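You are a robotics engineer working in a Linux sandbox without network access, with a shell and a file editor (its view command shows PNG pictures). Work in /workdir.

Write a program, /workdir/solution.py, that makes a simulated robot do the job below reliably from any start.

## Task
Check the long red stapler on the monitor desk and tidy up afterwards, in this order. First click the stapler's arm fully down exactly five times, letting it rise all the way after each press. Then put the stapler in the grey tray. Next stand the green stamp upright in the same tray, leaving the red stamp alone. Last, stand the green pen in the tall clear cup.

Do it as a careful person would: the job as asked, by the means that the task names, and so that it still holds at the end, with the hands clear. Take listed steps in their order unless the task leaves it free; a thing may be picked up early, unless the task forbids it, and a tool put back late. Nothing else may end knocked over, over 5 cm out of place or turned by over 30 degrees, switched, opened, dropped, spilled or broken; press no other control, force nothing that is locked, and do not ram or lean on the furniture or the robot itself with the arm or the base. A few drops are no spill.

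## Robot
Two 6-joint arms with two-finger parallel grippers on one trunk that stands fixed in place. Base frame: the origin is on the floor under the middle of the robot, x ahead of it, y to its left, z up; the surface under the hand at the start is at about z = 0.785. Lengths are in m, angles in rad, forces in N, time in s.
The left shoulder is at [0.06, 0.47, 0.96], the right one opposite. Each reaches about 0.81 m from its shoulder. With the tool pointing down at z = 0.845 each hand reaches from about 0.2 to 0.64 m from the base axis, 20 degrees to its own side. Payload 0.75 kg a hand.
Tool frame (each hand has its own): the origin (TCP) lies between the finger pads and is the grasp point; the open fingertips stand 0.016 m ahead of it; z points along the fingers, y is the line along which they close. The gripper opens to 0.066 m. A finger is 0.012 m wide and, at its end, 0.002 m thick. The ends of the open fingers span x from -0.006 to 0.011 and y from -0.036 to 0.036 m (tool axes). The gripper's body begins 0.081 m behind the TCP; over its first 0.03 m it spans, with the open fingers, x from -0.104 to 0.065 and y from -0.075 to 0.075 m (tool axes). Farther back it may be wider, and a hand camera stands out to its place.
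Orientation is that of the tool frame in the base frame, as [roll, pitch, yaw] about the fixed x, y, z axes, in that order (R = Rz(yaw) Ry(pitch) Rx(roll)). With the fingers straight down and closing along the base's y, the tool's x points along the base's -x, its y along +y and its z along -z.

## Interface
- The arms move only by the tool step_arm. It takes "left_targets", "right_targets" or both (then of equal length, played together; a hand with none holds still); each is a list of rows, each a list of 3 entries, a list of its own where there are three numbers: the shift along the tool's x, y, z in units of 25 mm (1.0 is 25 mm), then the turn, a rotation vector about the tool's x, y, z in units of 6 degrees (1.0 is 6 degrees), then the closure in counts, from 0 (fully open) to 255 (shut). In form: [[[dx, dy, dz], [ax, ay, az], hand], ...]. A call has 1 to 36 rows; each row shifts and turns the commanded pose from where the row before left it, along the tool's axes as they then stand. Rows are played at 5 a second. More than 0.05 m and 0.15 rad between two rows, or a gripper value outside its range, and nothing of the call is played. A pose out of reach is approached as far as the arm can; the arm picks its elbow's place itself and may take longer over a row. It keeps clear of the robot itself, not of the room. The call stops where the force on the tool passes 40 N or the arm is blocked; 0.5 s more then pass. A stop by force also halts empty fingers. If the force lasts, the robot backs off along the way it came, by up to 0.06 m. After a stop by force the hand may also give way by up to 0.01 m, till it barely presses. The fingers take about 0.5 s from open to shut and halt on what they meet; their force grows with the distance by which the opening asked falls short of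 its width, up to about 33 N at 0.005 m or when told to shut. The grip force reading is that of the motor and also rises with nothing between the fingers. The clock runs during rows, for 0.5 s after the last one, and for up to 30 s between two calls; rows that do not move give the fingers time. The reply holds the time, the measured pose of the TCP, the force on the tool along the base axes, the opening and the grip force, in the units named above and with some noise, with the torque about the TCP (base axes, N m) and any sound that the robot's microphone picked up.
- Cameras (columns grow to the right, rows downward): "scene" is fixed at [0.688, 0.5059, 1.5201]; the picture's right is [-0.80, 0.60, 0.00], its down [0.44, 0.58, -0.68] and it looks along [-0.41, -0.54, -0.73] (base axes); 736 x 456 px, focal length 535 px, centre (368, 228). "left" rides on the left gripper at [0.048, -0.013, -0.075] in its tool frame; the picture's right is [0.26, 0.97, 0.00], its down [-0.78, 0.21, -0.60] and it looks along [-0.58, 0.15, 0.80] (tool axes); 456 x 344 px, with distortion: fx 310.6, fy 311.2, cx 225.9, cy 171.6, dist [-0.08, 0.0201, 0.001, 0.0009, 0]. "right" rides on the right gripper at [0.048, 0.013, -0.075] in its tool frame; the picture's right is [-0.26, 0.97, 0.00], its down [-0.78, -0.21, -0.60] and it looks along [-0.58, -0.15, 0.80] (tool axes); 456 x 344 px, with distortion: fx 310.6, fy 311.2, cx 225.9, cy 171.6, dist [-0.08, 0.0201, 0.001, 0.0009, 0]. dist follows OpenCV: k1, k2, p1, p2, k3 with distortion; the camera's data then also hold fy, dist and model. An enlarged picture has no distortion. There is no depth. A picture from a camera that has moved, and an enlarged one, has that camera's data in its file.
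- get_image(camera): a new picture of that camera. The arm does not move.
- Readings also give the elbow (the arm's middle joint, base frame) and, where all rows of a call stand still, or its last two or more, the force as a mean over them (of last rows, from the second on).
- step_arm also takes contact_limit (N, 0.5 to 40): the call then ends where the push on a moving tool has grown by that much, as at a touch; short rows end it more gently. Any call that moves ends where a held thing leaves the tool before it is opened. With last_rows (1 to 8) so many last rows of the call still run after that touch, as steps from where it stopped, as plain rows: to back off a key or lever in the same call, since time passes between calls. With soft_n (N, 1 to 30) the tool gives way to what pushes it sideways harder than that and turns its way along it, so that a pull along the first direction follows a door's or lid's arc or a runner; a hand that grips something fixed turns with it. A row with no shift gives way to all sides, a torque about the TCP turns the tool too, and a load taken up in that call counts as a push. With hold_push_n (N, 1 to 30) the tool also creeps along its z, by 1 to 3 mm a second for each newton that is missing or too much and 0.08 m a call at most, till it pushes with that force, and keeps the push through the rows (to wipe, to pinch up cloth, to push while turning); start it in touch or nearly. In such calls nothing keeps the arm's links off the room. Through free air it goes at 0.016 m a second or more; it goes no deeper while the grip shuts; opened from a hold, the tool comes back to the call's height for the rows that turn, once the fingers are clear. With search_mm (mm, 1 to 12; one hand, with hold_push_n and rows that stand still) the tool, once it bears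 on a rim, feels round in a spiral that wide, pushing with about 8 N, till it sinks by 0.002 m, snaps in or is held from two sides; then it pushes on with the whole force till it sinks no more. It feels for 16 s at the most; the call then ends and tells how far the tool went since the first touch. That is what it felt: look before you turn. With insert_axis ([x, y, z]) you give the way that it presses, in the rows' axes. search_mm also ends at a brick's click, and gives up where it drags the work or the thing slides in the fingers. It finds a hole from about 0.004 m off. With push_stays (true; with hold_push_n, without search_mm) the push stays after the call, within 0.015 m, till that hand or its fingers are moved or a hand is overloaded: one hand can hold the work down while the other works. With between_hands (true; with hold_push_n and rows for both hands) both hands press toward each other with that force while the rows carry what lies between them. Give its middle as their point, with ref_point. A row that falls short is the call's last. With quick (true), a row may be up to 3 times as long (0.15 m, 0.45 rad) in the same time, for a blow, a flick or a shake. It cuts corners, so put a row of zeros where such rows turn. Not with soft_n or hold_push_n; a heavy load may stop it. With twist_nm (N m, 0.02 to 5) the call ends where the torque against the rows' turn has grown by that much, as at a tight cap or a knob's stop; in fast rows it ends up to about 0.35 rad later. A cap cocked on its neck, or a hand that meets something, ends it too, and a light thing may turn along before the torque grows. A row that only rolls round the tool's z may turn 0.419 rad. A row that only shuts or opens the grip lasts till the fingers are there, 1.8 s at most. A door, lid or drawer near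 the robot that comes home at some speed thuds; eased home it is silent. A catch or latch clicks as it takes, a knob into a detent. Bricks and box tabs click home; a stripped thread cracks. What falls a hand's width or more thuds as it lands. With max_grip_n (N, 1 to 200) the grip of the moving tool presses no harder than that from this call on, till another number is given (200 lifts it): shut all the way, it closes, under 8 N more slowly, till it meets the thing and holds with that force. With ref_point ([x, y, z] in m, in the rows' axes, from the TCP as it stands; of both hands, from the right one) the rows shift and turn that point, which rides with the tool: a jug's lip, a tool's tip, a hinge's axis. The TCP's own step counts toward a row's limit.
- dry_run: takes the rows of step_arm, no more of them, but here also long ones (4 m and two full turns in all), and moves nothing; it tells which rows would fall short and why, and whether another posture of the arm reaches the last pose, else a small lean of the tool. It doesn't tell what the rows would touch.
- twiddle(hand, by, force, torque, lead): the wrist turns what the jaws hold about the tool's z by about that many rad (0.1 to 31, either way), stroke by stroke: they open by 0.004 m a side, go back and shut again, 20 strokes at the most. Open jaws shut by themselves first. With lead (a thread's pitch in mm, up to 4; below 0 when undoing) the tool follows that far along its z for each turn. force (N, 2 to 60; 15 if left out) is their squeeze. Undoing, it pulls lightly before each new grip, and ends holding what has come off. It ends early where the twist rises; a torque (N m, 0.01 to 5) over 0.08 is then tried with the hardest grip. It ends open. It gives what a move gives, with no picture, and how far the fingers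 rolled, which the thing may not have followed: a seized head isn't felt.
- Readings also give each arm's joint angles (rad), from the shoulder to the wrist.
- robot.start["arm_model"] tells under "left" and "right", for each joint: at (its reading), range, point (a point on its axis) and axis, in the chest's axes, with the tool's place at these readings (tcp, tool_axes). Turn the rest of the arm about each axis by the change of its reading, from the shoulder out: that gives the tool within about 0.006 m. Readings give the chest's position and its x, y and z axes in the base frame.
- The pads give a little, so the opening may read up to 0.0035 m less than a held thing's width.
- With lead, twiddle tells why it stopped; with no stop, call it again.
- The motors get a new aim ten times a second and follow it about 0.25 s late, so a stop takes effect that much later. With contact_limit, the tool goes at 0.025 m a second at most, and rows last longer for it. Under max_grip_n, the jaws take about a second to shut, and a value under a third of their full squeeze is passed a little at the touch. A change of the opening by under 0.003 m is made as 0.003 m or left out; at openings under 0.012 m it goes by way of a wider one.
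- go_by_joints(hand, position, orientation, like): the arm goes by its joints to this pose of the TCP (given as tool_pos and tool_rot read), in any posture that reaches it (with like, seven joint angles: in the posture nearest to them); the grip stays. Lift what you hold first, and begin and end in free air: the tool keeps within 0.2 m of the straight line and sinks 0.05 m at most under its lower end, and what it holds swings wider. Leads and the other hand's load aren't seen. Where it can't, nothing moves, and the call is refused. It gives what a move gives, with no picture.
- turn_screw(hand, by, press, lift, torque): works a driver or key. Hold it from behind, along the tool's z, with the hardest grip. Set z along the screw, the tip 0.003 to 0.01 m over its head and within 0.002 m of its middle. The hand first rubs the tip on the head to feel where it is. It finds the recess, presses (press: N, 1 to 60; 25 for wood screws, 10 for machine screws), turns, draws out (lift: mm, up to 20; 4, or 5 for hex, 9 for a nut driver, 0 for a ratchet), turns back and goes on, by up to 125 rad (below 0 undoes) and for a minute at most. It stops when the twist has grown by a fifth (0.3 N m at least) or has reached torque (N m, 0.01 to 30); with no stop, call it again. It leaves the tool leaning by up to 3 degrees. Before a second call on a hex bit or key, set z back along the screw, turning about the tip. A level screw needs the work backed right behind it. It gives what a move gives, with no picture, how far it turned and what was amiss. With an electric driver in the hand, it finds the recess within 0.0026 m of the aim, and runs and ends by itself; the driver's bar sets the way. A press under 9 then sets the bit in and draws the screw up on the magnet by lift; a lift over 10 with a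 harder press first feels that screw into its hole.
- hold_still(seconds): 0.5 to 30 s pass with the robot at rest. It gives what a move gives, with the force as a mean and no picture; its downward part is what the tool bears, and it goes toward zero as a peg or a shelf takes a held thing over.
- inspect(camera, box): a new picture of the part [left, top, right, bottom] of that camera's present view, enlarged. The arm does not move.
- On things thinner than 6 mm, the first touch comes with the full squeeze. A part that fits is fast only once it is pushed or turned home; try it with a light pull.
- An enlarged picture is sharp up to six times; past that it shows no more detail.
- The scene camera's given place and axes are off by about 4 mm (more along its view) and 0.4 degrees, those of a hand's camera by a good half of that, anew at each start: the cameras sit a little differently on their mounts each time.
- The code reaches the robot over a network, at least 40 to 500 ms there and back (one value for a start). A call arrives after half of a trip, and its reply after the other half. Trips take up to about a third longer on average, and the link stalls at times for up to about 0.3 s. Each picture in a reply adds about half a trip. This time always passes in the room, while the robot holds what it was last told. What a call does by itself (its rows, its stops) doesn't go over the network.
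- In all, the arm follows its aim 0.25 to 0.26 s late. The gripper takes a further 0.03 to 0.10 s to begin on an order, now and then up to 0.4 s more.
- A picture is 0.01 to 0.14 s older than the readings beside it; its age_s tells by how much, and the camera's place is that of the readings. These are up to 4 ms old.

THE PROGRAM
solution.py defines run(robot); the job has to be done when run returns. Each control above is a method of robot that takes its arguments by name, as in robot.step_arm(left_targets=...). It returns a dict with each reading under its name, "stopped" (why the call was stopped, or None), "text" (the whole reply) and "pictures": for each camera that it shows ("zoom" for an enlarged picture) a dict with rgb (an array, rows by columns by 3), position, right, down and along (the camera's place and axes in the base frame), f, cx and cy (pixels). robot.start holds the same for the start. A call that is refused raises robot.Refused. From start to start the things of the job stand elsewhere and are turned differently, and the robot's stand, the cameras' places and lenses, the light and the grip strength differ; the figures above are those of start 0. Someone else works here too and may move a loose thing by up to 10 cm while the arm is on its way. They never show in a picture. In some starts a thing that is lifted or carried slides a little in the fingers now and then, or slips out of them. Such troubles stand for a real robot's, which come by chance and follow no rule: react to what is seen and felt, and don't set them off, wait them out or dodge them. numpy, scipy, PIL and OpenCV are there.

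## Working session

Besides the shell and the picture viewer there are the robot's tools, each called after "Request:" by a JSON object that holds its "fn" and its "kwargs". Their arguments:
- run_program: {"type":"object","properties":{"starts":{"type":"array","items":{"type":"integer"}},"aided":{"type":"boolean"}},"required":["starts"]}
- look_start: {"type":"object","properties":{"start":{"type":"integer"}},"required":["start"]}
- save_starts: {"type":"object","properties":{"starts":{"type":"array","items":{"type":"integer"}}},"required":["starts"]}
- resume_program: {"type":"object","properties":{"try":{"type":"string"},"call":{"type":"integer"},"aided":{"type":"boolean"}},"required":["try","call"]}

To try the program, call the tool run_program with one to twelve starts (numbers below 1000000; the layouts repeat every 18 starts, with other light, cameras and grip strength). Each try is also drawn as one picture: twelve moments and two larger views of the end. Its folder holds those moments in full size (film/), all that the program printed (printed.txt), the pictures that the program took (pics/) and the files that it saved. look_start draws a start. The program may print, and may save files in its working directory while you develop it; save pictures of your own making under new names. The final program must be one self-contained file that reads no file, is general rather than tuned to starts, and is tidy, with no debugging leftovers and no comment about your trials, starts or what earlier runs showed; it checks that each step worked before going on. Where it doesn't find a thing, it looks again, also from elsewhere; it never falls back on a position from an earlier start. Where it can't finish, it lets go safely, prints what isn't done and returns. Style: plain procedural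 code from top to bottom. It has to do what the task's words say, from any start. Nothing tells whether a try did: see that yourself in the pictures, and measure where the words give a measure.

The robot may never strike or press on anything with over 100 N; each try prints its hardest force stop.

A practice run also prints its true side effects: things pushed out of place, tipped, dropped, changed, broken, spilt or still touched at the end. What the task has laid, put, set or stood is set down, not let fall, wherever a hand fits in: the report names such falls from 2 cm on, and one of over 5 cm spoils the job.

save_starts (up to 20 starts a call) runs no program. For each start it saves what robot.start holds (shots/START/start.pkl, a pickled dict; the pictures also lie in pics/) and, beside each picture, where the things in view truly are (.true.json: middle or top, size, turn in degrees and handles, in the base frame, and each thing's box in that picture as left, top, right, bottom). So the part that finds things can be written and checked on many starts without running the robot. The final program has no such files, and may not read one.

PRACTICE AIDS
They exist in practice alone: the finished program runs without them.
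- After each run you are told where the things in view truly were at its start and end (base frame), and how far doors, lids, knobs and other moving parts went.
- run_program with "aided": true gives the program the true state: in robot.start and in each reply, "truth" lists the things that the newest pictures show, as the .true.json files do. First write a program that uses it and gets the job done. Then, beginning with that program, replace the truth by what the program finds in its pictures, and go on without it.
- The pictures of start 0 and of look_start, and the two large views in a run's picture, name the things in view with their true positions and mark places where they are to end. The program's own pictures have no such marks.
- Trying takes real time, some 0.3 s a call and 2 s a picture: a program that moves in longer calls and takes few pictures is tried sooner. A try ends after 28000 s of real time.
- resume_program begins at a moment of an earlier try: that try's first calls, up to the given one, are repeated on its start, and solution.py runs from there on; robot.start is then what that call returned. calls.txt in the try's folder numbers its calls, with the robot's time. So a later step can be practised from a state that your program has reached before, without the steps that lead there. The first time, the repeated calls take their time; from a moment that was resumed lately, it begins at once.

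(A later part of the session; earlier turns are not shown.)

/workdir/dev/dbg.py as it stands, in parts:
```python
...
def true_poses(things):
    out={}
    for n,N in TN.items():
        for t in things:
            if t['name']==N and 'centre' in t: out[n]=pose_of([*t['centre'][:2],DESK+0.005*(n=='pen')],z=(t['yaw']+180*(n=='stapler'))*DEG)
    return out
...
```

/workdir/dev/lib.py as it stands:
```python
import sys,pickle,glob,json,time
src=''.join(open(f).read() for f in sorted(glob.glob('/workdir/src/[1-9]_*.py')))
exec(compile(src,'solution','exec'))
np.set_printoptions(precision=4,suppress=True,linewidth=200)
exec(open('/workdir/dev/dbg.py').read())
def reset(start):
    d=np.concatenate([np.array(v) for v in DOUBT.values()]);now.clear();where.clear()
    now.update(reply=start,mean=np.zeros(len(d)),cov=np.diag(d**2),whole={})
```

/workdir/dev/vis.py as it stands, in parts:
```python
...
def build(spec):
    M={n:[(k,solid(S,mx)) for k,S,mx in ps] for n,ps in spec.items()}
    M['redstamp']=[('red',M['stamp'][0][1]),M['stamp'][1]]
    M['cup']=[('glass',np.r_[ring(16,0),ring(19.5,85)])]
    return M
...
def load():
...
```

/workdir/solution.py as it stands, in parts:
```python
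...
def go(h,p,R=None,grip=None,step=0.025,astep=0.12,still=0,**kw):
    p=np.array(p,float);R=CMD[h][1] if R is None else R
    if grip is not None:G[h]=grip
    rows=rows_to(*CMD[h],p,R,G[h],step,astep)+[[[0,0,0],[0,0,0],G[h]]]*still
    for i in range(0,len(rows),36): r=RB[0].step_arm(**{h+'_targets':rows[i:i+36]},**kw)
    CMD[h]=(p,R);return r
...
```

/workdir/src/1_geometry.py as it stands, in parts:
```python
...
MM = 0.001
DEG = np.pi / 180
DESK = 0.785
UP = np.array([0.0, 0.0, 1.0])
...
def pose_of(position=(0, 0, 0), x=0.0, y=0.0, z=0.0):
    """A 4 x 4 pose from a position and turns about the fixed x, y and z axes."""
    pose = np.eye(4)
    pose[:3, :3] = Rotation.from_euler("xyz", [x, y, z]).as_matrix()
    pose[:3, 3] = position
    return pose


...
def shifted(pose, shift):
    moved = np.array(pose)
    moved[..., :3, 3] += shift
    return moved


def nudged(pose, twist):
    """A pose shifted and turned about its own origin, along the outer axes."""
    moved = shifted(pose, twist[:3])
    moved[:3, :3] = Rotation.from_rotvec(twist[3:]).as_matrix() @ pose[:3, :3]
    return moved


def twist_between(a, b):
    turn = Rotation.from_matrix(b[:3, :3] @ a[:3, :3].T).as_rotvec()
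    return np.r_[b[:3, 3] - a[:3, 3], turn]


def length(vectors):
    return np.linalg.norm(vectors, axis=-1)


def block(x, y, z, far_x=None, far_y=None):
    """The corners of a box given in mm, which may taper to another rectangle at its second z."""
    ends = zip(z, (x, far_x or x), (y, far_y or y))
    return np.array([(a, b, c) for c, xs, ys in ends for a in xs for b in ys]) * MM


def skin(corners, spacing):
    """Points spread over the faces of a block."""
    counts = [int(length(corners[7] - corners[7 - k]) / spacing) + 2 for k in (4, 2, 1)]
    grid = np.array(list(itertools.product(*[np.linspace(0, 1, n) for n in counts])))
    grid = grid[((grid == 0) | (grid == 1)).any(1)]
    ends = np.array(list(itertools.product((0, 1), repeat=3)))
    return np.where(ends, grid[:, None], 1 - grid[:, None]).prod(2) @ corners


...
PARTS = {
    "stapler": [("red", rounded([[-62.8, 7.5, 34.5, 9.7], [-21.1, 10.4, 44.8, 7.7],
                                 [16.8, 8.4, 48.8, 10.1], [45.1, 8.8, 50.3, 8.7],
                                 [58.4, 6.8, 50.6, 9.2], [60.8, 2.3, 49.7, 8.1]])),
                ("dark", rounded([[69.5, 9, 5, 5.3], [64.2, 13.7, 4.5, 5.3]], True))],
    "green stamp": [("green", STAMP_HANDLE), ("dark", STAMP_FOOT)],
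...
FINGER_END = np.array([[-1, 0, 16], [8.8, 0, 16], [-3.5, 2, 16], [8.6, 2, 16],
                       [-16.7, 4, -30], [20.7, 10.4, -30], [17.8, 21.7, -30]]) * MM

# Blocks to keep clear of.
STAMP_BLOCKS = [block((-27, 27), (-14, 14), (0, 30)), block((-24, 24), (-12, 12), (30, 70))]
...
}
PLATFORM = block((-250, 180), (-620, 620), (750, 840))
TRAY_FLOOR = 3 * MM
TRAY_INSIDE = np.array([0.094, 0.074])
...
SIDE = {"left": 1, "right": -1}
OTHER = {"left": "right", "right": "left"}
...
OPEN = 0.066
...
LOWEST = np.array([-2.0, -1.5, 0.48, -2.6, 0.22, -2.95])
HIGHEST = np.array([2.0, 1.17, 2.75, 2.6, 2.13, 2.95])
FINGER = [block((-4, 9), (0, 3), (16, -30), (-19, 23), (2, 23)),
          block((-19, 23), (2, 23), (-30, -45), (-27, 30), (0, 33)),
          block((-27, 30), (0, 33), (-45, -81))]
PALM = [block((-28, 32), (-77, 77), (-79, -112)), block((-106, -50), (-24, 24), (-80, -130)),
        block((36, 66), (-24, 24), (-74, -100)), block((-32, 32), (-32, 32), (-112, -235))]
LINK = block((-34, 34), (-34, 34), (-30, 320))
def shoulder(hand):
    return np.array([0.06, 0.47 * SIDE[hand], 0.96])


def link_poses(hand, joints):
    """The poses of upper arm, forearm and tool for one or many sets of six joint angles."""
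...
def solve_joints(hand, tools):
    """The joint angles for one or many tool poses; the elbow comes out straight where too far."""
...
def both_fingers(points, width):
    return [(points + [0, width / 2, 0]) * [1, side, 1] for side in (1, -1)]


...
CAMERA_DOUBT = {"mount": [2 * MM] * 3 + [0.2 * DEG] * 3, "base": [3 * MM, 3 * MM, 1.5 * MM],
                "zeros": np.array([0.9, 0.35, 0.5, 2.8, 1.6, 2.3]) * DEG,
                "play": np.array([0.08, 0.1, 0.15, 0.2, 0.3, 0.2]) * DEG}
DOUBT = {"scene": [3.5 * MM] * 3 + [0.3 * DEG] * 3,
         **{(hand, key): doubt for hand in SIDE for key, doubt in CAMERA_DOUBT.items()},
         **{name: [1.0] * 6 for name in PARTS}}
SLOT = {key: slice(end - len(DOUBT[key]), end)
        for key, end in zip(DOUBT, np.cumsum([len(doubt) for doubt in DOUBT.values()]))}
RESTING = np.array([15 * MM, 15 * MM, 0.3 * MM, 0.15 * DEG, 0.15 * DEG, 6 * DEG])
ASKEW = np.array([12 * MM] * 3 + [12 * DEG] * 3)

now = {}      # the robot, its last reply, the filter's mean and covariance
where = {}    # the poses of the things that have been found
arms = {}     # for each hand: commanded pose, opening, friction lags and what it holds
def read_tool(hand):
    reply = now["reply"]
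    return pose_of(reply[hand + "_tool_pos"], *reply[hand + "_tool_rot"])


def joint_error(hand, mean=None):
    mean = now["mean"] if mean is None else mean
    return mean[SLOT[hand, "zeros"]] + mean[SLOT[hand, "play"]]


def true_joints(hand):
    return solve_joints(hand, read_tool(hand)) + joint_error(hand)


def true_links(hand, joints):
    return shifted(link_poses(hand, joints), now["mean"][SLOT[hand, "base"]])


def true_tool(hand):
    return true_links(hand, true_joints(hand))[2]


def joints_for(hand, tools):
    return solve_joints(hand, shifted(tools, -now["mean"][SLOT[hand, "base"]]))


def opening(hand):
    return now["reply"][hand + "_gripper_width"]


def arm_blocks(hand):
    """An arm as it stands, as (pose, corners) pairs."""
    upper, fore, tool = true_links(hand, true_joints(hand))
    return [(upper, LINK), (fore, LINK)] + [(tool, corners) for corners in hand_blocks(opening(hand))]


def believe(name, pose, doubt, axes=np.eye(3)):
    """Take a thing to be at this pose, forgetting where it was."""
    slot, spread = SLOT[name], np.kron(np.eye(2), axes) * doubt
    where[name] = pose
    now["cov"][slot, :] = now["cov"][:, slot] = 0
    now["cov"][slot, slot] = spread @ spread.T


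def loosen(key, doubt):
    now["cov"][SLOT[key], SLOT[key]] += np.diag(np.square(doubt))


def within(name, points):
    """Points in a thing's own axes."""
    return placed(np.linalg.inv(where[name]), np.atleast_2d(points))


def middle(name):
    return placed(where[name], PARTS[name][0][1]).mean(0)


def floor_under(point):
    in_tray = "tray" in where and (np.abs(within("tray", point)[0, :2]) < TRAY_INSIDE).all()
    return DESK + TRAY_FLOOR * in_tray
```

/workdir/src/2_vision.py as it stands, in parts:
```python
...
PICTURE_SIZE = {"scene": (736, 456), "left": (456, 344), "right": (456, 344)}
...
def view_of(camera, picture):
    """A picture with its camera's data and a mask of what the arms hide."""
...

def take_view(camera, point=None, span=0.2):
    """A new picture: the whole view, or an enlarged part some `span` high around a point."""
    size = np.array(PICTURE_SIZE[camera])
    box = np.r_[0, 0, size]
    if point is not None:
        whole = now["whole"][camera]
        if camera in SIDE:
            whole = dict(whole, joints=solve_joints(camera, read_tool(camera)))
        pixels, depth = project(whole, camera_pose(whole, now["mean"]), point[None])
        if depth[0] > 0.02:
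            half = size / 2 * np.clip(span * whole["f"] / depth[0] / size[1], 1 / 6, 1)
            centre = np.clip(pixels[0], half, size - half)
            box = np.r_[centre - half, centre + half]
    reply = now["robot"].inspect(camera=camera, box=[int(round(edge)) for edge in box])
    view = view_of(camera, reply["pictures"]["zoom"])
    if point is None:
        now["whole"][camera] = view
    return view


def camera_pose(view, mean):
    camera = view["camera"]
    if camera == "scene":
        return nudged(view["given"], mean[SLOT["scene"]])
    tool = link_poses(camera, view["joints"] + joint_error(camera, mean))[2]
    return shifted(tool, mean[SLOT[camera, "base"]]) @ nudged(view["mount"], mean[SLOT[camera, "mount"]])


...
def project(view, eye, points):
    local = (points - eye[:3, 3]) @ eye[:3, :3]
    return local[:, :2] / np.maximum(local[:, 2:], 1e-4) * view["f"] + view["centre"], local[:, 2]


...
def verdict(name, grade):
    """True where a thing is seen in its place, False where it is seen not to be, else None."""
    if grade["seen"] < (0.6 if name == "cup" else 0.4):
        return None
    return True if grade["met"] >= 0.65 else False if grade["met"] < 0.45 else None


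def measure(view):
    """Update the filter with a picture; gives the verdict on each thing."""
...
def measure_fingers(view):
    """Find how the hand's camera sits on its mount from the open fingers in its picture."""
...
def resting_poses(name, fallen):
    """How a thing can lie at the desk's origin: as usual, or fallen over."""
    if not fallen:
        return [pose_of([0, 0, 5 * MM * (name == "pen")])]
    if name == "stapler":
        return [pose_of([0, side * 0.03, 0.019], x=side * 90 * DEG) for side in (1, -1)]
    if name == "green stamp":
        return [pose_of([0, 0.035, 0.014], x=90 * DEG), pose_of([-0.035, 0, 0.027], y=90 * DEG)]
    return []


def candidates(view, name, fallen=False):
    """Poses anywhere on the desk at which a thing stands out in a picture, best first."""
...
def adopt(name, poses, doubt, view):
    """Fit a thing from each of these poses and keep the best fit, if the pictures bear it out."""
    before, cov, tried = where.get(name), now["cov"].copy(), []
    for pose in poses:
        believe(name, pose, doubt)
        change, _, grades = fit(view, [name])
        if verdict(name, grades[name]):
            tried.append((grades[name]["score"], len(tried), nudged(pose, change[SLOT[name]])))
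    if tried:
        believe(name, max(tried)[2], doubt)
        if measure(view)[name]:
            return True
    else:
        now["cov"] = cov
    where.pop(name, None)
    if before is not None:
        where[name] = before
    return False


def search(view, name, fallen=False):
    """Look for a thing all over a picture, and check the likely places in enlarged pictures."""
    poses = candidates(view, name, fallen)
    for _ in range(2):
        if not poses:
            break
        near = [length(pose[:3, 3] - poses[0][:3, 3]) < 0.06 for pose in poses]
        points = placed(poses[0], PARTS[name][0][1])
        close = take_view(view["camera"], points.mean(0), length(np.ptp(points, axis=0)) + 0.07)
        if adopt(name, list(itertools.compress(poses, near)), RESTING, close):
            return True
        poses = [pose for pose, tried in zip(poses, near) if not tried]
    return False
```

```bash
cd /workdir && python3 - <<'E'
p='src/1_geometry.py';s=open(p).read()
a=s.index('# Blocks to keep clear of.');b=s.index('PLATFORM =')
s=s[:a]+'''# Blocks to keep clear of. Floors count as lying 3 mm lower, since fingertips may touch them.
STAMP_BLOCKS = [block((-27, 27), (-14, 14), (0, 30)), block((-24, 24), (-12, 12), (30, 70))]
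BLOCKS = {
    "stapler": [block((-75, 0), (-19, 19), (0, 55)), block((0, 75), (-19, 19), (0, 60))],
    "green stamp": STAMP_BLOCKS,
    "red stamp": STAMP_BLOCKS,
    "pen": [block((-71, 71), (-5, 5), (-5, 5))],
    "tray": walls(100, 80, 6, 22) + [block((-100, 100), (-80, 80), (-10, 0))],
    "cup": walls(19, 19, 3, 85),
}
DESK_TOP = block((100, 1200), (-1200, 1200), (600, 782))
'''+s[b:]
s=s.replace('''def skin(corners''','''def walls(x, y, thickness, height):
    """The four walls of an open box with these half sizes, in mm."""
    return ([block((-x, x), (side * y, side * (y - thickness)), (0, height)) for side in (1, -1)]
            + [block((side * x, side * (x - thickness)), (-y, y), (0, height)) for side in (1, -1)])


def skin(corners''')
s=s.replace('''def block(x, y, z''','''def gap_to(corners, points):
    """How far points lie outside a box; negative inside it."""
    low, high = corners.min(0), corners.max(0)
    beyond = np.abs(points - (low + high) / 2) - (high - low) / 2
    return length(np.maximum(beyond, 0)) + np.minimum(beyond.max(-1), 0)


def block(x, y, z''')
s=s.replace('''TRAY_FLOOR = 3 * MM''','''TRAY_FLOOR, CUP_FLOOR = 3 * MM, 7 * MM''')
s=s.replace('''def arm_blocks(hand):''','''def holder(name):
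    return next((hand for hand in SIDE if arms[hand]["holds"] == name), None)


def arm_blocks(hand):''')
open(p,'w').write(s)
p='src/2_vision.py';s=open(p).read()
s=s.replace('''    if grade["seen"] < (0.6 if name == "cup" else 0.4):
        return None
    return''','''    if grade["seen"] < (0.5 if name == "cup" else 0.25 if grade["met"] > 0.9 else 0.4):
        return None
    return''')
s=s.replace('''        if verdict(name, grades[name]):
            tried''','''        if verdict(name, grades[name]) and grades[name]["seen"] >= 0.4:
            tried''')
a=s.index('def take_view');b=s.index('def camera_pose')
s=s[:a]+'''def take_view(camera, point=None, span=0.2):
    """A new picture: the whole view, or a part some `span` high around a point, if that is in view."""
    size = np.array(PICTURE_SIZE[camera])
    box = np.r_[0, 0, size]
    if point is not None:
        whole = now["whole"][camera]
        if camera in SIDE:
            whole = dict(whole, joints=solve_joints(camera, read_tool(camera)))
        pixels, depth = project(whole, camera_pose(whole, now["mean"]), point[None])
        half = size / 2 * np.clip(span * whole["f"] / max(depth[0], 0.02) / size[1], 1 / 6, 1)
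        if (np.abs(pixels[0] - size / 2) > size / 2 + half / 4).any():
            return None
        centre = np.clip(pixels[0], half, size - half)
        box = np.r_[centre - half, centre + half]
    reply = now["robot"].inspect(camera=camera, box=[int(round(edge)) for edge in box])
    return view_of(camera, reply["pictures"]["zoom"])


'''+s[b:]
a=s.index('def search(')
s=s[:a]+'''def close_view(camera, name, pose):
    points = np.concatenate([placed(pose, corners) for corners in BLOCKS[name]])
    return take_view(camera, points.mean(0), length(np.ptp(points, axis=0)) + 0.06)


def search(view, name, fallen=False):
    """Look for a thing all over a picture, and check the likely places in enlarged pictures."""
    poses = candidates(view, name, fallen)
    for _ in range(2):
        near = [pose for pose in poses if length(pose[:3, 3] - poses[0][:3, 3]) < 0.06]
        poses = [pose for pose in poses if length(pose[:3, 3] - poses[0][:3, 3]) >= 0.06]
        close = close_view(view["camera"], name, near[0]) if near else None
        if close and any(adopt(name, near, doubt, close) for doubt in [RESTING, ASKEW][:1 + fallen]):
            return True
    return False
'''
s=s.replace('''    if not fallen:
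        return [pose_of([0, 0, 5 * MM * (name == "pen")])]
    if name == "stapler":
        return [pose_of([0, side * 0.03, 0.019], x=side * 90 * DEG) for side in (1, -1)]
    if name == "green stamp":
        return [pose_of([0, 0.035, 0.014], x=90 * DEG), pose_of([-0.035, 0, 0.027], y=90 * DEG)]
    return []
''','''    poses = [pose_of([0, 0, 5 * MM * (name == "pen")])]
    if fallen and name == "stapler":
        poses += [pose_of([0, side * 0.03, 0.019], x=side * 90 * DEG) for side in (1, -1)]
    if fallen and name == "green stamp":
        poses += [pose_of([0, 0.035, 0.014], x=90 * DEG), pose_of([-0.035, 0, 0.027], y=90 * DEG)]
    return poses
''').replace('as usual, or fallen over.','as usual and, if asked, fallen over.')
open(p,'w').write(s)
E
cat > src/3_motion.py <<'E'


# ---------------------------------------------------------------- clearance

def obstacles(hand, skip):
    things = [(where[name], corners) for name in where if name not in skip for corners in BLOCKS[name]]
    return things + arm_blocks(OTHER[hand]) + [(np.eye(4), corners) for corners in now["furniture"]]


def room(hand, joints, width, load=None, grip=None, skip=None):
    """For each posture and obstacle: how much room the arm and its load have beyond their margins."""
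    upper, fore, tool = true_links(hand, joints)
    parts = [(tool, skin(corners, 3 * margin), margin)
             for part, margin in zip(FINGER, (3 * MM, 6 * MM, 8 * MM)) for corners in both_fingers(part, width)]
    parts += [(tool, skin(corners, 0.025), 12 * MM) for corners in PALM]
    parts += [(link, skin(LINK, 0.04), 20 * MM) for link in (upper, fore)]
    if load:
        parts += [(tool @ grip, skin(corners, 0.014), 2 * MM) for corners in BLOCKS[load]]
    points = np.concatenate([placed(poses, spots) for poses, spots, _ in parts], 1)
    margins = np.concatenate([np.full(len(spots), margin) for _, spots, margin in parts])
    gaps = [(gap_to(corners, (points - pose[:3, 3]) @ pose[:3, :3]) - margins).min(1)
            for pose, corners in obstacles(hand, (load, skip))]
    palm = np.concatenate([skin(corners, 0.025) for corners in PALM[:3]])
    return np.transpose(gaps + [gap_to(LINK, placed(np.linalg.inv(fore) @ tool, palm)).min(1) - 10 * MM])


def strain(hand, joints):
    """How awkward postures are; infinite beyond the joints' ranges."""
    read = joints - joint_error(hand)
    spare = np.minimum(read - LOWEST, HIGHEST - read)
    awkward = np.exp(-np.maximum(spare, 0) / [0.1, 0.1, 0.25, 0.2, 0.2, 0.2]).sum(-1)
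    return np.where((spare >= 0).all(-1), awkward + 0.05 * (read[..., 3] ** 2 + read[..., 5] ** 2), np.inf)


def choose(hand, sweeps, costs, width, count=1, **load):
    """The cheapest sweeps of tool poses that are within reach and clear, as (cost, index) pairs."""
    joints = joints_for(hand, sweeps)
    jumps = np.abs(np.diff(joints, axis=1)).max((1, 2), initial=0) > 1
    costs = np.where(jumps, np.inf, costs + strain(hand, joints).max(1))
    order, good = np.argsort(costs)[:min(np.isfinite(costs).sum(), 300)], []
    for first in range(0, len(order), 15):
        batch = order[first:first + 15]
        if len(good) >= count and costs[batch[0]] > sorted(good)[count - 1][0] - 0.3:
            break
        gaps = room(hand, joints[batch].reshape(-1, 6), width, **load).reshape(len(batch), sweeps.shape[1], -1)
        for index, gap in zip(batch, gaps.min(1)):
            if gap.min() >= 0:
                good.append((costs[index] + np.exp(-gap[gap > 0] / (6 * MM)).sum(), index))
    return sorted(good)[:count]


# ---------------------------------------------------------------- moving an arm

# How far each joint trails its command, moving down its range and up it; refined after each move.
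FIRST_LAGS = np.array([[-0.07, -1.1, -0.45, 0, -0.2, -0.15], [0.05, 0.55, 0.3, 0, 0.2, 0.15]]) * DEG
BRISK, GENTLE, SLOW = 1.0, 0.6, 0.25


def joint_lag(hand):
    return solve_joints(hand, arms[hand]["aim"]) - solve_joints(hand, read_tool(hand))


def play(hand, aims):
    """Command these tool poses row by row; raises where the arm is stopped or loses its load."""
    arm, rows = arms[hand], []
    closure = round(255 * (1 - arm["width"] / OPEN))
    for aim in aims:
        twist = twist_between(arm["aim"], aim)
        count = int(max(length(twist[:3]) / 0.045, length(twist[3:]) / 0.14)) + 1
        for _ in range(count):
            shift, turn = twist.reshape(2, 3) @ arm["aim"][:3, :3] / count
            rows.append([(shift / 0.025).tolist(), (turn / (6 * DEG)).tolist(), closure])
            arm["aim"] = nudged(arm["aim"], twist / count)
    before = true_joints(hand)
    for first in range(0, len(rows), 36):
        now["reply"] = now["robot"].step_arm(**{hand + "_targets": rows[first:first + 36]})
        if now["reply"]["stopped"]:
            arm["aim"] = read_tool(hand)
            break
    # The joints' play is only known near the posture in which it was seen.
    kept, slot = np.exp(-length(true_joints(hand) - before) / 0.5), SLOT[hand, "play"]
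    now["mean"][slot] *= kept
    now["cov"][slot, :] *= kept
    now["cov"][:, slot] *= kept
    loosen((hand, "play"), CAMERA_DOUBT["play"] * np.sqrt(1 - kept ** 2))
    name = arm["holds"]
    if name and opening(hand) < 0.5 * arm["held width"]:
        arm["holds"] = None
        del where[name]
        raise RuntimeError(f"the {name} slipped out of the fingers")
    if name:
        believe(name, true_tool(hand) @ arm["grip"], IN_HAND, true_tool(hand)[:3, :3])
    if now["reply"]["stopped"]:
        raise RuntimeError(f"the {hand} arm was stopped: {now['reply']['stopped']}")


def follow(hand, path, pace):
    """Move along a path of joint angles, easing in and out and leading each joint by its lag."""
    tools = link_poses(hand, path)[2]
    turns = Rotation.from_matrix(tools[1:, :3, :3] @ np.swapaxes(tools[:-1, :3, :3], 1, 2)).magnitude()
    steps = np.max([length(np.diff(tools[:, :3, 3], axis=0)) / 0.03, turns / 0.12,
                    np.abs(np.diff(path, axis=0)).max(1) / 0.12], axis=0)
    marks = np.r_[0, np.cumsum(steps / pace + 1e-9)]
    bounds = np.linspace(0, marks[-1], int(marks[-1] / 22) + 2)
    lags = arms[hand]["lags"]
    for start, end in zip(bounds, bounds[1:]):
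        share = np.linspace(0, 1, int(1.5 * (end - start)) + 3)[1:]
        times = start + (end - start) * share ** 2 * (3 - 2 * share)
        joints = np.transpose([np.interp(times, marks, column) for column in path.T])
        lag, commands = joint_lag(hand), []
        for last, target in zip(np.r_[[true_joints(hand)], joints], joints):
            lag = np.clip(lag + 25 * (target - last), *lags)
            commands.append(target - joint_error(hand) + lag)
        play(hand, link_poses(hand, np.array(commands + commands[-1:]))[2])
        lags[:] = np.where(lags == lag, joint_lag(hand), lags)
        lags[:] = np.sort(np.clip(lags, FIRST_LAGS - DEG, FIRST_LAGS + DEG), axis=0)


def straight(hand, first, last):
    """Joint angles that take the tool straight from one posture to another, or None."""
    start, end = true_links(hand, np.array([first, last]))[2]
    twist = twist_between(start, end)
    count = int(max(length(twist[:3]) / 0.012, length(twist[3:]) / 0.06)) + 2
    path = joints_for(hand, np.array([nudged(start, twist * share) for share in np.linspace(0, 1, count)]))
    within_range = (path > np.minimum(LOWEST, first) - 0.08) & (path < np.maximum(HIGHEST, first) + 0.08)
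    return path if within_range.all() and np.abs(np.diff(path, axis=0)).max() < 0.35 else None


def reach(hand, tool, pace=SLOW, tolerance=1 * MM):
    """Move the tool straight to a pose nearby, and correct what it falls short."""
    for _ in range(4):
        path = straight(hand, true_joints(hand), joints_for(hand, tool))
        if path is None:
            raise RuntimeError(f"the {hand} hand can't reach that far")
        follow(hand, path, pace)
        miss = twist_between(true_tool(hand), tool)
        if length(miss[:3]) < tolerance and length(miss[3:]) < 12 * tolerance:
            break


def raised(hand, joints, lift):
    """A posture with the tool higher up, drawn toward the shoulder where need be; or None."""
    tool = true_links(hand, joints)[2]
    inward = (shoulder(hand) - tool[:3, 3]) * [1, 1, 0]
    for pull in (0, 0.5, 1):
        higher = joints_for(hand, shifted(tool, lift * (UP + pull * inward / length(inward))))
        if lift == 0 or np.isfinite(strain(hand, higher)):
            return higher
    return None


def travel(hand, tool):
    """Move to a pose by the lowest route that is clear: up, across and down."""
    arm, first, last = arms[hand], true_joints(hand), joints_for(hand, tool)
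    if np.abs(last - first).max() < 0.02:
        return
    body = {"width": opening(hand), "load": arm["holds"], "grip": arm["grip"]}
    at_ends = room(hand, np.array([first, last]), **body).min(0)

    def leg(a, b, by_joints):
        if a is None or b is None:
            return None
        path = np.linspace(a, b, int(np.abs(b - a).max() / 0.03) + 2) if by_joints else straight(hand, a, b)
        clear = path is not None and (room(hand, path, **body) >= np.minimum(at_ends - 2 * MM, 15 * MM)).all()
        return path if clear else None

    lifts = (0, 0.025, 0.05, 0.09, 0.14, 0.2)
    ups = {lift: leg(first, raised(hand, first, lift), False) for lift in lifts}
    downs = {lift: leg(raised(hand, last, lift), last, False) for lift in lifts}
    routes = [(up + down + 0.06 * by_joints, up, down, by_joints) for up in lifts for down in lifts
              for by_joints in (False, True) if ups[up] is not None and downs[down] is not None]
    for _, up, down, by_joints in sorted(routes):
        across = leg(ups[up][-1], downs[down][0], by_joints)
        if across is not None:
            for path in [ups[up]] * (up > 0) + [across] + [downs[down]] * (down > 0):
                follow(hand, path, GENTLE if arm["holds"] else BRISK)
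            return
    raise RuntimeError(f"the {hand} arm has no clear way")


def set_fingers(hand, width, stages=1):
    """Open or shut the fingers to a width; in several stages this is gentler."""
    arm = arms[hand]
    if width != arm["width"]:
        for arm["width"] in np.linspace(min(opening(hand), OPEN), width, stages + 1)[1:]:
            play(hand, [arm["aim"]] * 2)
E
cat > src/4_job.py <<'E'


# ---------------------------------------------------------------- looking around

DESK_SPOTS = np.array([[0.42, 0.0, DESK], [0.42, 0.2, DESK], [0.4, -0.2, DESK], [0.3, 0.1, DESK], [0.52, 0.05, DESK]])


def watch(hand, point, advance=0.2, swing=0.0, roll=0.0):
    """Aim a hand's camera at a point. With the usual values, the hand stands back out of the way."""
    way = point - shoulder(hand)
    bearing = np.arctan2(way[1], way[0]) + swing
    advance = min(advance, length(way[:2]) - 0.12)
    poses = []
    for back, height in itertools.product((0, 0.04, 0.08), (0, 0.05, -0.05)):
        eye = shoulder(hand) + [0, 0, 0.27 - 0.3 * advance + height]
        eye[:2] += (advance - back) * np.array([np.cos(bearing), np.sin(bearing)])
        sight = point - eye
        camera = pose_of(eye, y=np.arccos(sight[2] / length(sight)), z=np.arctan2(sight[1], sight[0]))
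        poses.append([camera @ pose_of(z=roll) @ pose_of(y=24 * DEG) @ pose_of([-0.048, 0, 0.075])])
    best = choose(hand, np.array(poses), 0.3 * np.arange(len(poses)), OPEN)
    if not best:
        raise RuntimeError(f"the {hand} hand has no place to look from")
    travel(hand, poses[best[0][1]][0])
    set_fingers(hand, OPEN)


def look(name, first=None, wanted=1):
    """Check a thing from one camera after another, till enough of them have seen it in its place."""
    seen = 0
    for camera in sorted(PICTURE_SIZE, key=lambda camera: camera != first):
        view = close_view(camera, name, where[name]) if seen < wanted else None
        seen += bool(view and measure(view)[name])
    hand = holder(name)
    if hand:
        arms[hand]["grip"] = np.linalg.inv(true_tool(hand)) @ where[name]
    return seen > 0


def find(name):
    """Make sure where a thing is: check it, or else search for it from one place after another."""
    if name in where and look(name):
        return
    free = [hand for hand in SIDE if not arms[hand]["holds"]]
    tour = [(spot, advance, swing) for advance, swing in ((0.2, 0), (0.4, 0.25)) for spot in DESK_SPOTS]
    for stand in [None] + tour:
        if stand:
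            hand = min(free, key=lambda hand: length(stand[0] - shoulder(hand)))
            for other in set(free) - {hand}:
                watch(other, DESK_SPOTS[0])
            watch(hand, *stand)
        views = [take_view(camera) for camera in ["scene"] + ([hand] if stand else free)]
        for fallen in (False, True)[:1 + (name in GOAL)]:
            if any(search(view, name, fallen) for view in views):
                look(name, wanted=2)
                return
    raise RuntimeError(f"the {name} is nowhere to be seen")


def check_desk():
    """Find again whatever is no longer where it was."""
    for name, there in measure(take_view("scene")).items():
        if there is False and not holder(name) and name not in now["placed"]:
            find(name)


def survey():
    """Find the things, calibrate both hands on them, and fence off what lies beyond them."""
    now["whole"] = {camera: take_view(camera) for camera in PICTURE_SIZE}
    names = ["stapler", "green stamp", "tray", "pen", "red stamp", "cup"]
    for name in names:
        search(now["whole"]["scene"], name)
    for hand in SIDE:
        measure_fingers(now["whole"][hand])
        watch(hand, DESK_SPOTS[0])
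    for hand in SIDE:
        for advance, swing, roll in ((0.2, 0, 0), (0.36, 0.3, 0.5), (0.36, -0.3, -0.5), (0.2, 0, 0)):
            watch(hand, DESK_SPOTS[0] + [0, 0.05 * SIDE[hand], 0], advance, swing, roll)
            view = take_view(hand)
            measure(view)
            for name in names:
                if name not in where:
                    search(view, name)
    for name in names:
        if name not in where:
            find(name)
    spots = np.array([pose[:3, 3] for pose in where.values()]) / MM
    behind, beside = spots[:, 0].max() + 55, spots[:, 1].min() - 140
    now["furniture"] = [DESK_TOP, PLATFORM, block((behind, 1200), (-1200, 1200), (890, 1500)),
                        block((behind - 260, 1200), (-1200, beside), (700, 890)),
                        block((behind - 160, 1200), (-1200, beside), (890, 1500))]
    now["near edge"] = spots[:, 0].min() * MM


# ---------------------------------------------------------------- clicking the stapler

CLICKS = 5
PRESS_POINT, PRESS_STROKE = np.array([0.041, 0, 0.0585]), np.array([0.004, 0, -0.0158])


def leaning(tilt, turn):
    """The tool pointing down, tilted toward the side that it is turned to."""
    return pose_of(y=(180 - tilt) * DEG, z=turn * DEG)


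def on_tips(tool, point, spread):
    """The tool shifted so that its fingertips end at a point; `spread` weighs the lowest corner."""
    tips = placed(tool, np.concatenate(both_fingers(FINGER_END[:4], 0)))
    weights = np.exp((tips[:, 2].min() - tips[:, 2]) / spread)
    return shifted(tool, point - np.r_[weights @ tips[:, :2] / weights.sum(), tips[:, 2].min()])


def press(hand, touch):
    """Push the stapler's arm down till the fingers stall on its stop; counts the click."""
    heights, stroke = [], where["stapler"][:3, :3] @ PRESS_STROKE
    bottom = shifted(touch, stroke)
    lags = arms[hand]["lags"].copy()
    reach(hand, touch, tolerance=1)
    reach(hand, shifted(bottom, -5 * MM * UP), tolerance=1)
    arms[hand]["lags"] = lags
    for _ in range(4):
        heights.append(true_tool(hand)[2, 3] - bottom[2, 3])
        if len(heights) > 1 and heights[-2] - heights[-1] < 1.3 * MM and abs(heights[-1]) < 6 * MM:
            now["clicks"] += 1
            return
        if heights[-1] < -6 * MM:
            break
        play(hand, [shifted(arms[hand]["aim"], -k * MM * UP) for k in (2, 4, 4)])
    raise RuntimeError("the stapler's arm was not felt on its stop")


def click_stapler():
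    find("stapler")
    check_desk()
    stances = list(itertools.product(range(0, 50, 5), range(0, 360, 15)))
    touches = np.array([on_tips(leaning(*stance), PRESS_POINT, 1 * MM) for stance in stances])
    sweeps = np.stack([shifted(where["stapler"] @ touches, up * UP) for up in (-0.025, 0, 0.05)], 1)
    costs = np.array([tilt / 30 for tilt, _ in stances])
    plans = [(cost, hand, index) for hand in SIDE for cost, index in choose(hand, sweeps, costs, 0, skip="stapler")]
    if not plans:
        raise RuntimeError("no hand can press the stapler")
    _, hand, index = min(plans)
    watch(OTHER[hand], middle("stapler"))
    travel(hand, sweeps[index, 2])
    if not look("stapler", hand, wanted=2):
        raise RuntimeError("the stapler is not where it was")
    set_fingers(hand, 0)
    while True:
        reach(hand, shifted(where["stapler"] @ touches[index], 12 * MM * UP), tolerance=2 * MM)
        if not look("stapler", OTHER[hand]):
            raise RuntimeError("the stapler is not seen with its arm up")
        if now["clicks"] == CLICKS:
            break
        press(hand, where["stapler"] @ touches[index])
    reach(hand, shifted(where["stapler"] @ touches[index], 0.05 * UP), GENTLE, 0.01)
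    set_fingers(hand, OPEN)


# ---------------------------------------------------------------- tidying up

GOAL = {"stapler": "tray", "green stamp": "tray", "pen": "cup"}
JAWS = {"stapler": OPEN, "green stamp": OPEN, "pen": 0.04}
BACK = 0.05


def grasps(name):
    """Tool poses in a thing's own axes that grip it, and how much each is disliked."""
    found = []
    if name == "stapler":
        for tilt, turn, skew in itertools.product(range(-30, 61, 10), (0, 180), (0, -10, 10, -20, 20)):
            tool = shifted(leaning(tilt, turn + skew), [0, 0, 0.044])
            found.append((tool, (tilt / 45) ** 2 + abs(skew) / 10))
    if name == "green stamp":
        for tilt, turn, skew in itertools.product(range(-70, 71, 10), range(0, 360, 90), (0, -15, 15, -30, 30)):
            tool = shifted(leaning(tilt, turn + skew), [0, 0, 0.052])
            found.append((tool, (tilt / 60) ** 2 + abs(skew) / 20 + (turn % 180 > 0) * (1 + abs(skew) / 5)))
    if name == "pen":
        for tilt, turn, along in itertools.product(range(-40, 51, 10), (0, 180), (-40, -32, 32, 40)):
            tool = on_tips(leaning(tilt, turn), np.array([along, 0, -4.2]) * MM, 4 * MM)
            found.append((tool, (tilt / 50) ** 2 + 0.5 * (along > 0) + abs(along) / 80))
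    return np.array([tool for tool, _ in found]), np.array([cost for _, cost in found])


def berths(name, relay):
    """Where a thing may be set down, in the axes of its goal, and how much each place is disliked.

    A relay is a stop on the desk between the two arms, for a thing that neither can take all the way.
    """
    if relay:
        spots = itertools.product(now["near edge"] + np.arange(0.04, 0.2, 0.04), np.arange(-0.12, 0.2, 0.04))
        poses = np.array([pose_of([*spot, DESK], z=turn * DEG) @ resting_poses(name, False)[0]
                          for spot in spots for turn in range(0, 360, 30)])
        poses = poses[[floor_under(pose[:3, 3]) == DESK for pose in poses]]
        far = np.max([length(poses[:, :2, 3] - shoulder(hand)[:2]) for hand in SIDE], axis=0)
        return np.linalg.inv(where[GOAL[name]]) @ poses, 4 + (far - far.min()) / 0.03
    if name == "pen":
        poses = [pose_of([0, 0, CUP_FLOOR + 0.072], y=end * DEG, z=turn * DEG)
                 for end in (90, -90) for turn in range(0, 360, 15)]
        return np.array(poses), np.zeros(len(poses))
    places = itertools.product(range(-60, 61, 20), (-42, -34, 0, 34, 42), range(0, 360, 15 if name == "stapler" else 30))
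    poses = np.array([pose_of([x * MM, y * MM, TRAY_FLOOR], z=turn * DEG) for x, y, turn in places])
    to_wall = (TRAY_INSIDE - np.abs(placed(poses, np.concatenate(BLOCKS[name]))[..., :2])).min((1, 2))
    poses = poses[(to_wall > 12 * MM) & ((name != "stapler") | (poses[:, 1, 3] != 0))]
    return poses, 5 * np.maximum(now["near edge"] + 0.08 - (where["tray"] @ poses)[:, 0, 3], 0)


def hover_height(name, relay):
    return 0.095 if name == "pen" and not relay else 0.035


def best_berth(hand, name, grip, relay, poses, costs):
    """The cheapest of these berths for a thing held like this, as a list of one (cost, index) or none."""
    tools = where[GOAL[name]] @ poses @ np.linalg.inv(grip)
    hover = hover_height(name, relay)
    sweeps = np.stack([shifted(tools, hover * UP), tools, tools @ pose_of([0, 0, -BACK])], 1)
    costs = costs + strain(hand, joints_for(hand, sweeps[:, 2]))
    return choose(hand, sweeps[:, :2], costs, JAWS[name], load=name, grip=grip)


def plan_grasp(name):
    """The hand and grasp that serve best for both taking a thing and setting it down."""
    tools, costs = grasps(name)
    taken = where[name] @ tools
    sweeps = np.stack([taken @ pose_of([0, 0, -back]) for back in (BACK, BACK / 2, 0)], 1)
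    # With the fingers one above the other, a grip would tip the thing or lean on the desk.
    costs = np.where(np.abs(taken[:, 2, 1]) < 0.45, costs, np.inf)
    takes = [(cost, hand, index) for hand in SIDE for cost, index in choose(
        hand, sweeps, costs + strain(hand, joints_for(hand, shifted(taken, 0.03 * UP))) / 4, JAWS[name], count=14)]
    plans = []
    for relay in (False, True):
        places = berths(name, relay)
        for cost, hand, index in sorted(takes):
            if not plans or cost + places[1].min() < min(plans)[0]:
                plans += [(cost + more, hand, index, relay)
                          for more, _ in best_berth(hand, name, np.linalg.inv(tools[index]), relay, *places)]
    if not plans:
        raise RuntimeError(f"no hand can take the {name}")
    _, hand, index, relay = min(plans)
    return hand, tools[index], relay


def pick_up(name):
    hand, grasp, relay = plan_grasp(name)
    watch(OTHER[hand], middle(name))
    set_fingers(hand, OPEN)
    travel(hand, where[name] @ grasp @ pose_of([0, 0, -BACK]))
    for back, wanted in ((0.022, 2), (0, 1)):
        if not look(name, hand, wanted):
            raise RuntimeError(f"the {name} is not where it was")
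        set_fingers(hand, JAWS[name])
        reach(hand, where[name] @ grasp @ pose_of([0, 0, -back]))
    width = np.ptp(placed(np.linalg.inv(grasp), PARTS[name][0][1])[:, 1])
    set_fingers(hand, 0, stages=3)
    if not 4 * MM < opening(hand) < width + 6 * MM:
        raise RuntimeError(f"the fingers missed the {name}")
    grip = np.linalg.inv(true_tool(hand)) @ where[name]
    arms[hand].update({"holds": name, "grip": grip, "held width": opening(hand), "relay": relay})
    reach(hand, shifted(true_tool(hand), 0.025 * UP), tolerance=0.01)


def set_down(name):
    hand, goal = holder(name), GOAL[name]
    arm, relay = arms[hand], arms[hand]["relay"]
    look(name, hand, wanted=2)
    find(goal)
    poses, costs = berths(name, relay)
    best = best_berth(hand, name, arm["grip"], relay, poses, costs)
    if not best:
        arm["relay"] = not relay
        raise RuntimeError(f"the {name} can't be set down as it is held")

    def over_berth(height):
        return shifted(where[goal] @ poses[best[0][1]] @ np.linalg.inv(arm["grip"]), height * UP)

    hover = hover_height(name, relay)
    watch(OTHER[hand], over_berth(0)[:3, 3])
    travel(hand, over_berth(hover))
    for heights in ((hover, hover - 0.025), (hover - 0.025, 0)):
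        if not (relay or look(goal)):
            raise RuntimeError(f"the {goal} is not where it was")
        look(name, hand, wanted=3)
        for height in heights:
            reach(hand, over_berth(height))
    arm["holds"] = None
    set_fingers(hand, JAWS[name], stages=3)
    loosen(name, RESTING / 4)
    reach(hand, true_tool(hand) @ pose_of([0, 0, -BACK]), tolerance=0.01)
    watch(hand, middle(name))


def in_place(name):
    """Whether a thing, as last seen, stands in its tray or cup."""
    if name == "pen":
        low, high = sorted(within("cup", placed(where[name], np.array([[-0.07, 0, 0], [0.07, 0, 0]]))), key=lambda end: end[2])
        return length(low[:2]) < 0.02 and low[2] < 0.02 and high[2] > 0.11
    corners = within("tray", placed(where[name], np.concatenate(BLOCKS[name])))
    return (np.abs(corners[:, :2]) < TRAY_INSIDE + 6 * MM).all() and where[name][2, 2] > np.cos(6 * DEG)


def tidy(name):
    for _ in range(4):
        if not holder(name):
            find(GOAL[name])
            find(name)
            if in_place(name):
                return
            check_desk()
            pick_up(name)
        set_down(name)
    raise RuntimeError(f"the {name} does not stay in the {GOAL[name]}")


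def back_off():
    """Draw each hand a little away from whatever it was doing."""
    for hand, arm in arms.items():
        tool = true_tool(hand)
        if tool[2, 3] > DESK + 0.2:
            continue
        if arm["holds"]:
            reach(hand, shifted(tool, 0.02 * UP), tolerance=0.01)
        else:
            if opening(hand) > 3 * MM:
                set_fingers(hand, OPEN)
            reach(hand, tool @ pose_of([0, 0, -BACK]), tolerance=0.01)
            watch(hand, DESK_SPOTS[0])


def attempt(step, *arguments):
    """Do a step, backing off and beginning it anew after trouble; False if it keeps failing."""
    for turn in range(7):
        try:
            if turn:
                back_off()
            step(*arguments)
            return True
        except (RuntimeError, now["robot"].Refused) as trouble:
            print(f"Trouble: {trouble}.")
    return False


def run(robot):
    doubt = np.concatenate(list(DOUBT.values()))
    where.clear()
    now.update(robot=robot, reply=robot.start, mean=np.zeros(len(doubt)), cov=np.diag(doubt ** 2), clicks=0,
               placed=[], furniture=[DESK_TOP, PLATFORM, block((560, 1200), (-1200, 1200), (890, 1500))])
    for hand in SIDE:
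        arms[hand] = {"aim": read_tool(hand), "width": OPEN, "lags": FIRST_LAGS.copy(), "holds": None, "grip": None}
    steps = [("find the things", survey), ("click the stapler five times", click_stapler)]
    steps += [(f"put the {name} in the {goal}", tidy, name) for name, goal in GOAL.items()]
    while steps and attempt(*steps[0][1:]):
        steps.pop(0)
    print("Not done: " + "; ".join(step[0] for step in steps) + "." if steps else "All done.")
E
python3 - <<'E'
p='/workdir/src/1_geometry.py';s=open(p).read()
s=s.replace('''ASKEW = np''','''IN_HAND = np.array([4 * MM, 1 * MM, 4 * MM, 2 * DEG, 6 * DEG, 3 * DEG])
ASKEW = np''')
open(p,'w').write(s)
E
cat > dev/build.sh <<'E'
#!/bin/sh
# build.sh [addon.py ...]
cd /workdir; cat src/[1-9]_*.py "$@" > solution.py; python3 -m py_compile solution.py
E
chmod +x dev/build.sh; sed -i 's/now.clear();where.clear()/now.clear();where.clear();arms.update({h:{"holds":None} for h in SIDE})/' dev/lib.py
cat > dev/plan.py <<'E'
from lib import *
import lib
def fake(s,rng=None):
    st=pickle.load(open(f'shots/{s}/start.pkl','rb'));reset(dict(st))
    tp=true_poses(sum([json.load(open(f'shots/{s}/pics/000_{c}.true.json'))['things'] for c in('scene','left','right')],[]))
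    tp.setdefault('red stamp',shifted(tp['green stamp'],[-.03,.27,0]))
    for n,p in tp.items():believe(n,p,RESTING)
    class R:
        Refused=KeyError
        def step_arm(self,**k):
            r=dict(now['reply'],stopped=None)
            for h in SIDE:
                if h+'_targets' in k:
                    rows=k[h+'_targets'];assert len(rows)<=36
                    for sh,tu,g in rows:
                        assert length(np.array(sh))<=2 and length(np.array(tu))*6*DEG<=.15
                        T=self.T[h];T=T@nudged(np.eye(4),np.r_[np.array(sh)*.025,np.array(tu)*6*DEG]);self.T[h]=T
                    r[h+'_tool_pos']=T[:3,3];r[h+'_tool_rot']=Rotation.from_matrix(T[:3,:3]).as_euler('xyz');w=OPEN*(1-g/255)
                    n=now.get('target');
                    if n and length(T[:3,3]-middle(n))<.08 and now.get('grab'): w=max(w,{'stapler':.037,'pen':.01,'green stamp':.024}[n])
                    r[h+'_gripper_width']=w;self.calls+=1;self.rows+=len(rows)
            return r
    rb=R();rb.T={h:read_tool(h) for h in SIDE};rb.calls=rb.rows=0
    FIRST_LAGS[:]=0
    now.update(robot=rb,clicks=0,placed=[])
    for h in SIDE:arms[h]={"aim": read_tool(h), "width": OPEN, "lags": FIRST_LAGS.copy(), "holds": None, "grip": None}
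    spots = np.array([pose[:3, 3] for pose in where.values()]) / MM
    behind, beside = spots[:, 0].max() + 55, spots[:, 1].min() - 140
    now["furniture"] = [DESK_TOP, PLATFORM, block((behind, 1200), (-1200, 1200), (890, 1500)),block((behind - 260, 1200), (-1200, beside), (700, 890)),block((behind - 160, 1200), (-1200, beside), (890, 1500))]
    now["near edge"] = spots[:, 0].min() * MM
    return rb
lib.look=lambda *a,**k:True;lib.find=lambda n:None;lib.check_desk=lambda:None
def fpress(hand,touch):
    if now['clicks']==0:print('press',hand[0],'tilt %.0f'%(np.arccos(-touch[2,2])/DEG),np.round(joints_for(hand,touch)[2:],1),end=' | ')
    now['clicks']=5
lib.press=fpress
_pg=plan_grasp
def pg(name):
    t=time.time();h,g,r=_pg(name);T=where[name]@g;now['target']=name;now['grab']=1
    print(name[-5:],h[0],'tilt %.0f'%(np.arcsin(g[2,0])/DEG*-1),'turn %.0f'%(np.arctan2(-g[0,1],g[1,1])/DEG),'RELAY'*r,np.round(joints_for(h,T)[2:],1),'%.0fs'%(time.time()-t),end=' | ');return h,g,r
lib.plan_grasp=pg
if __name__=='__main__':
  for s in [int(a) for a in sys.argv[1:]] or range(18):
    rb=fake(s);print(s,end=' ');t=time.time()
    try:
        for h in SIDE:watch(h,DESK_SPOTS[0])
        for h in SIDE:
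            for a in ((0.36, 0.3, 0.5), (0.36, -0.3, -0.5), (0.2, 0, 0)):watch(h,DESK_SPOTS[0] + [0, 0.05 * SIDE[h], 0],*a)
        click_stapler()
        for n in GOAL:tidy(n)
    except RuntimeError as e:print('!!!',e,end=' ')
    print(rb.calls,rb.rows,'%.0fs'%(time.time()-t))
E
python3 dev/plan.py 0 1 2
```

```text
0 press l tilt 10 [ 1.  -0.   1.2  0. ] | apler l tilt 30 turn -0  [ 1.2  0.6  1.  -1.5] 1s | !!! the stapler slipped out of the fingers 25 292 5s
1 press l tilt 0 [1.2 0.  1.2 0.2] | apler l tilt 10 turn 180 RELAY [ 1.3 -0.2  1.1  1.3] 2s | !!! the stapler slipped out of the fingers 24 277 6s
2 press r tilt 15 [ 1.  -0.   1.1  0. ] | apler r tilt -30 turn 180  [ 1.4 -0.6  0.8 -1.8] 1s | !!! the stapler slipped out of the fingers 25 307 6s
```

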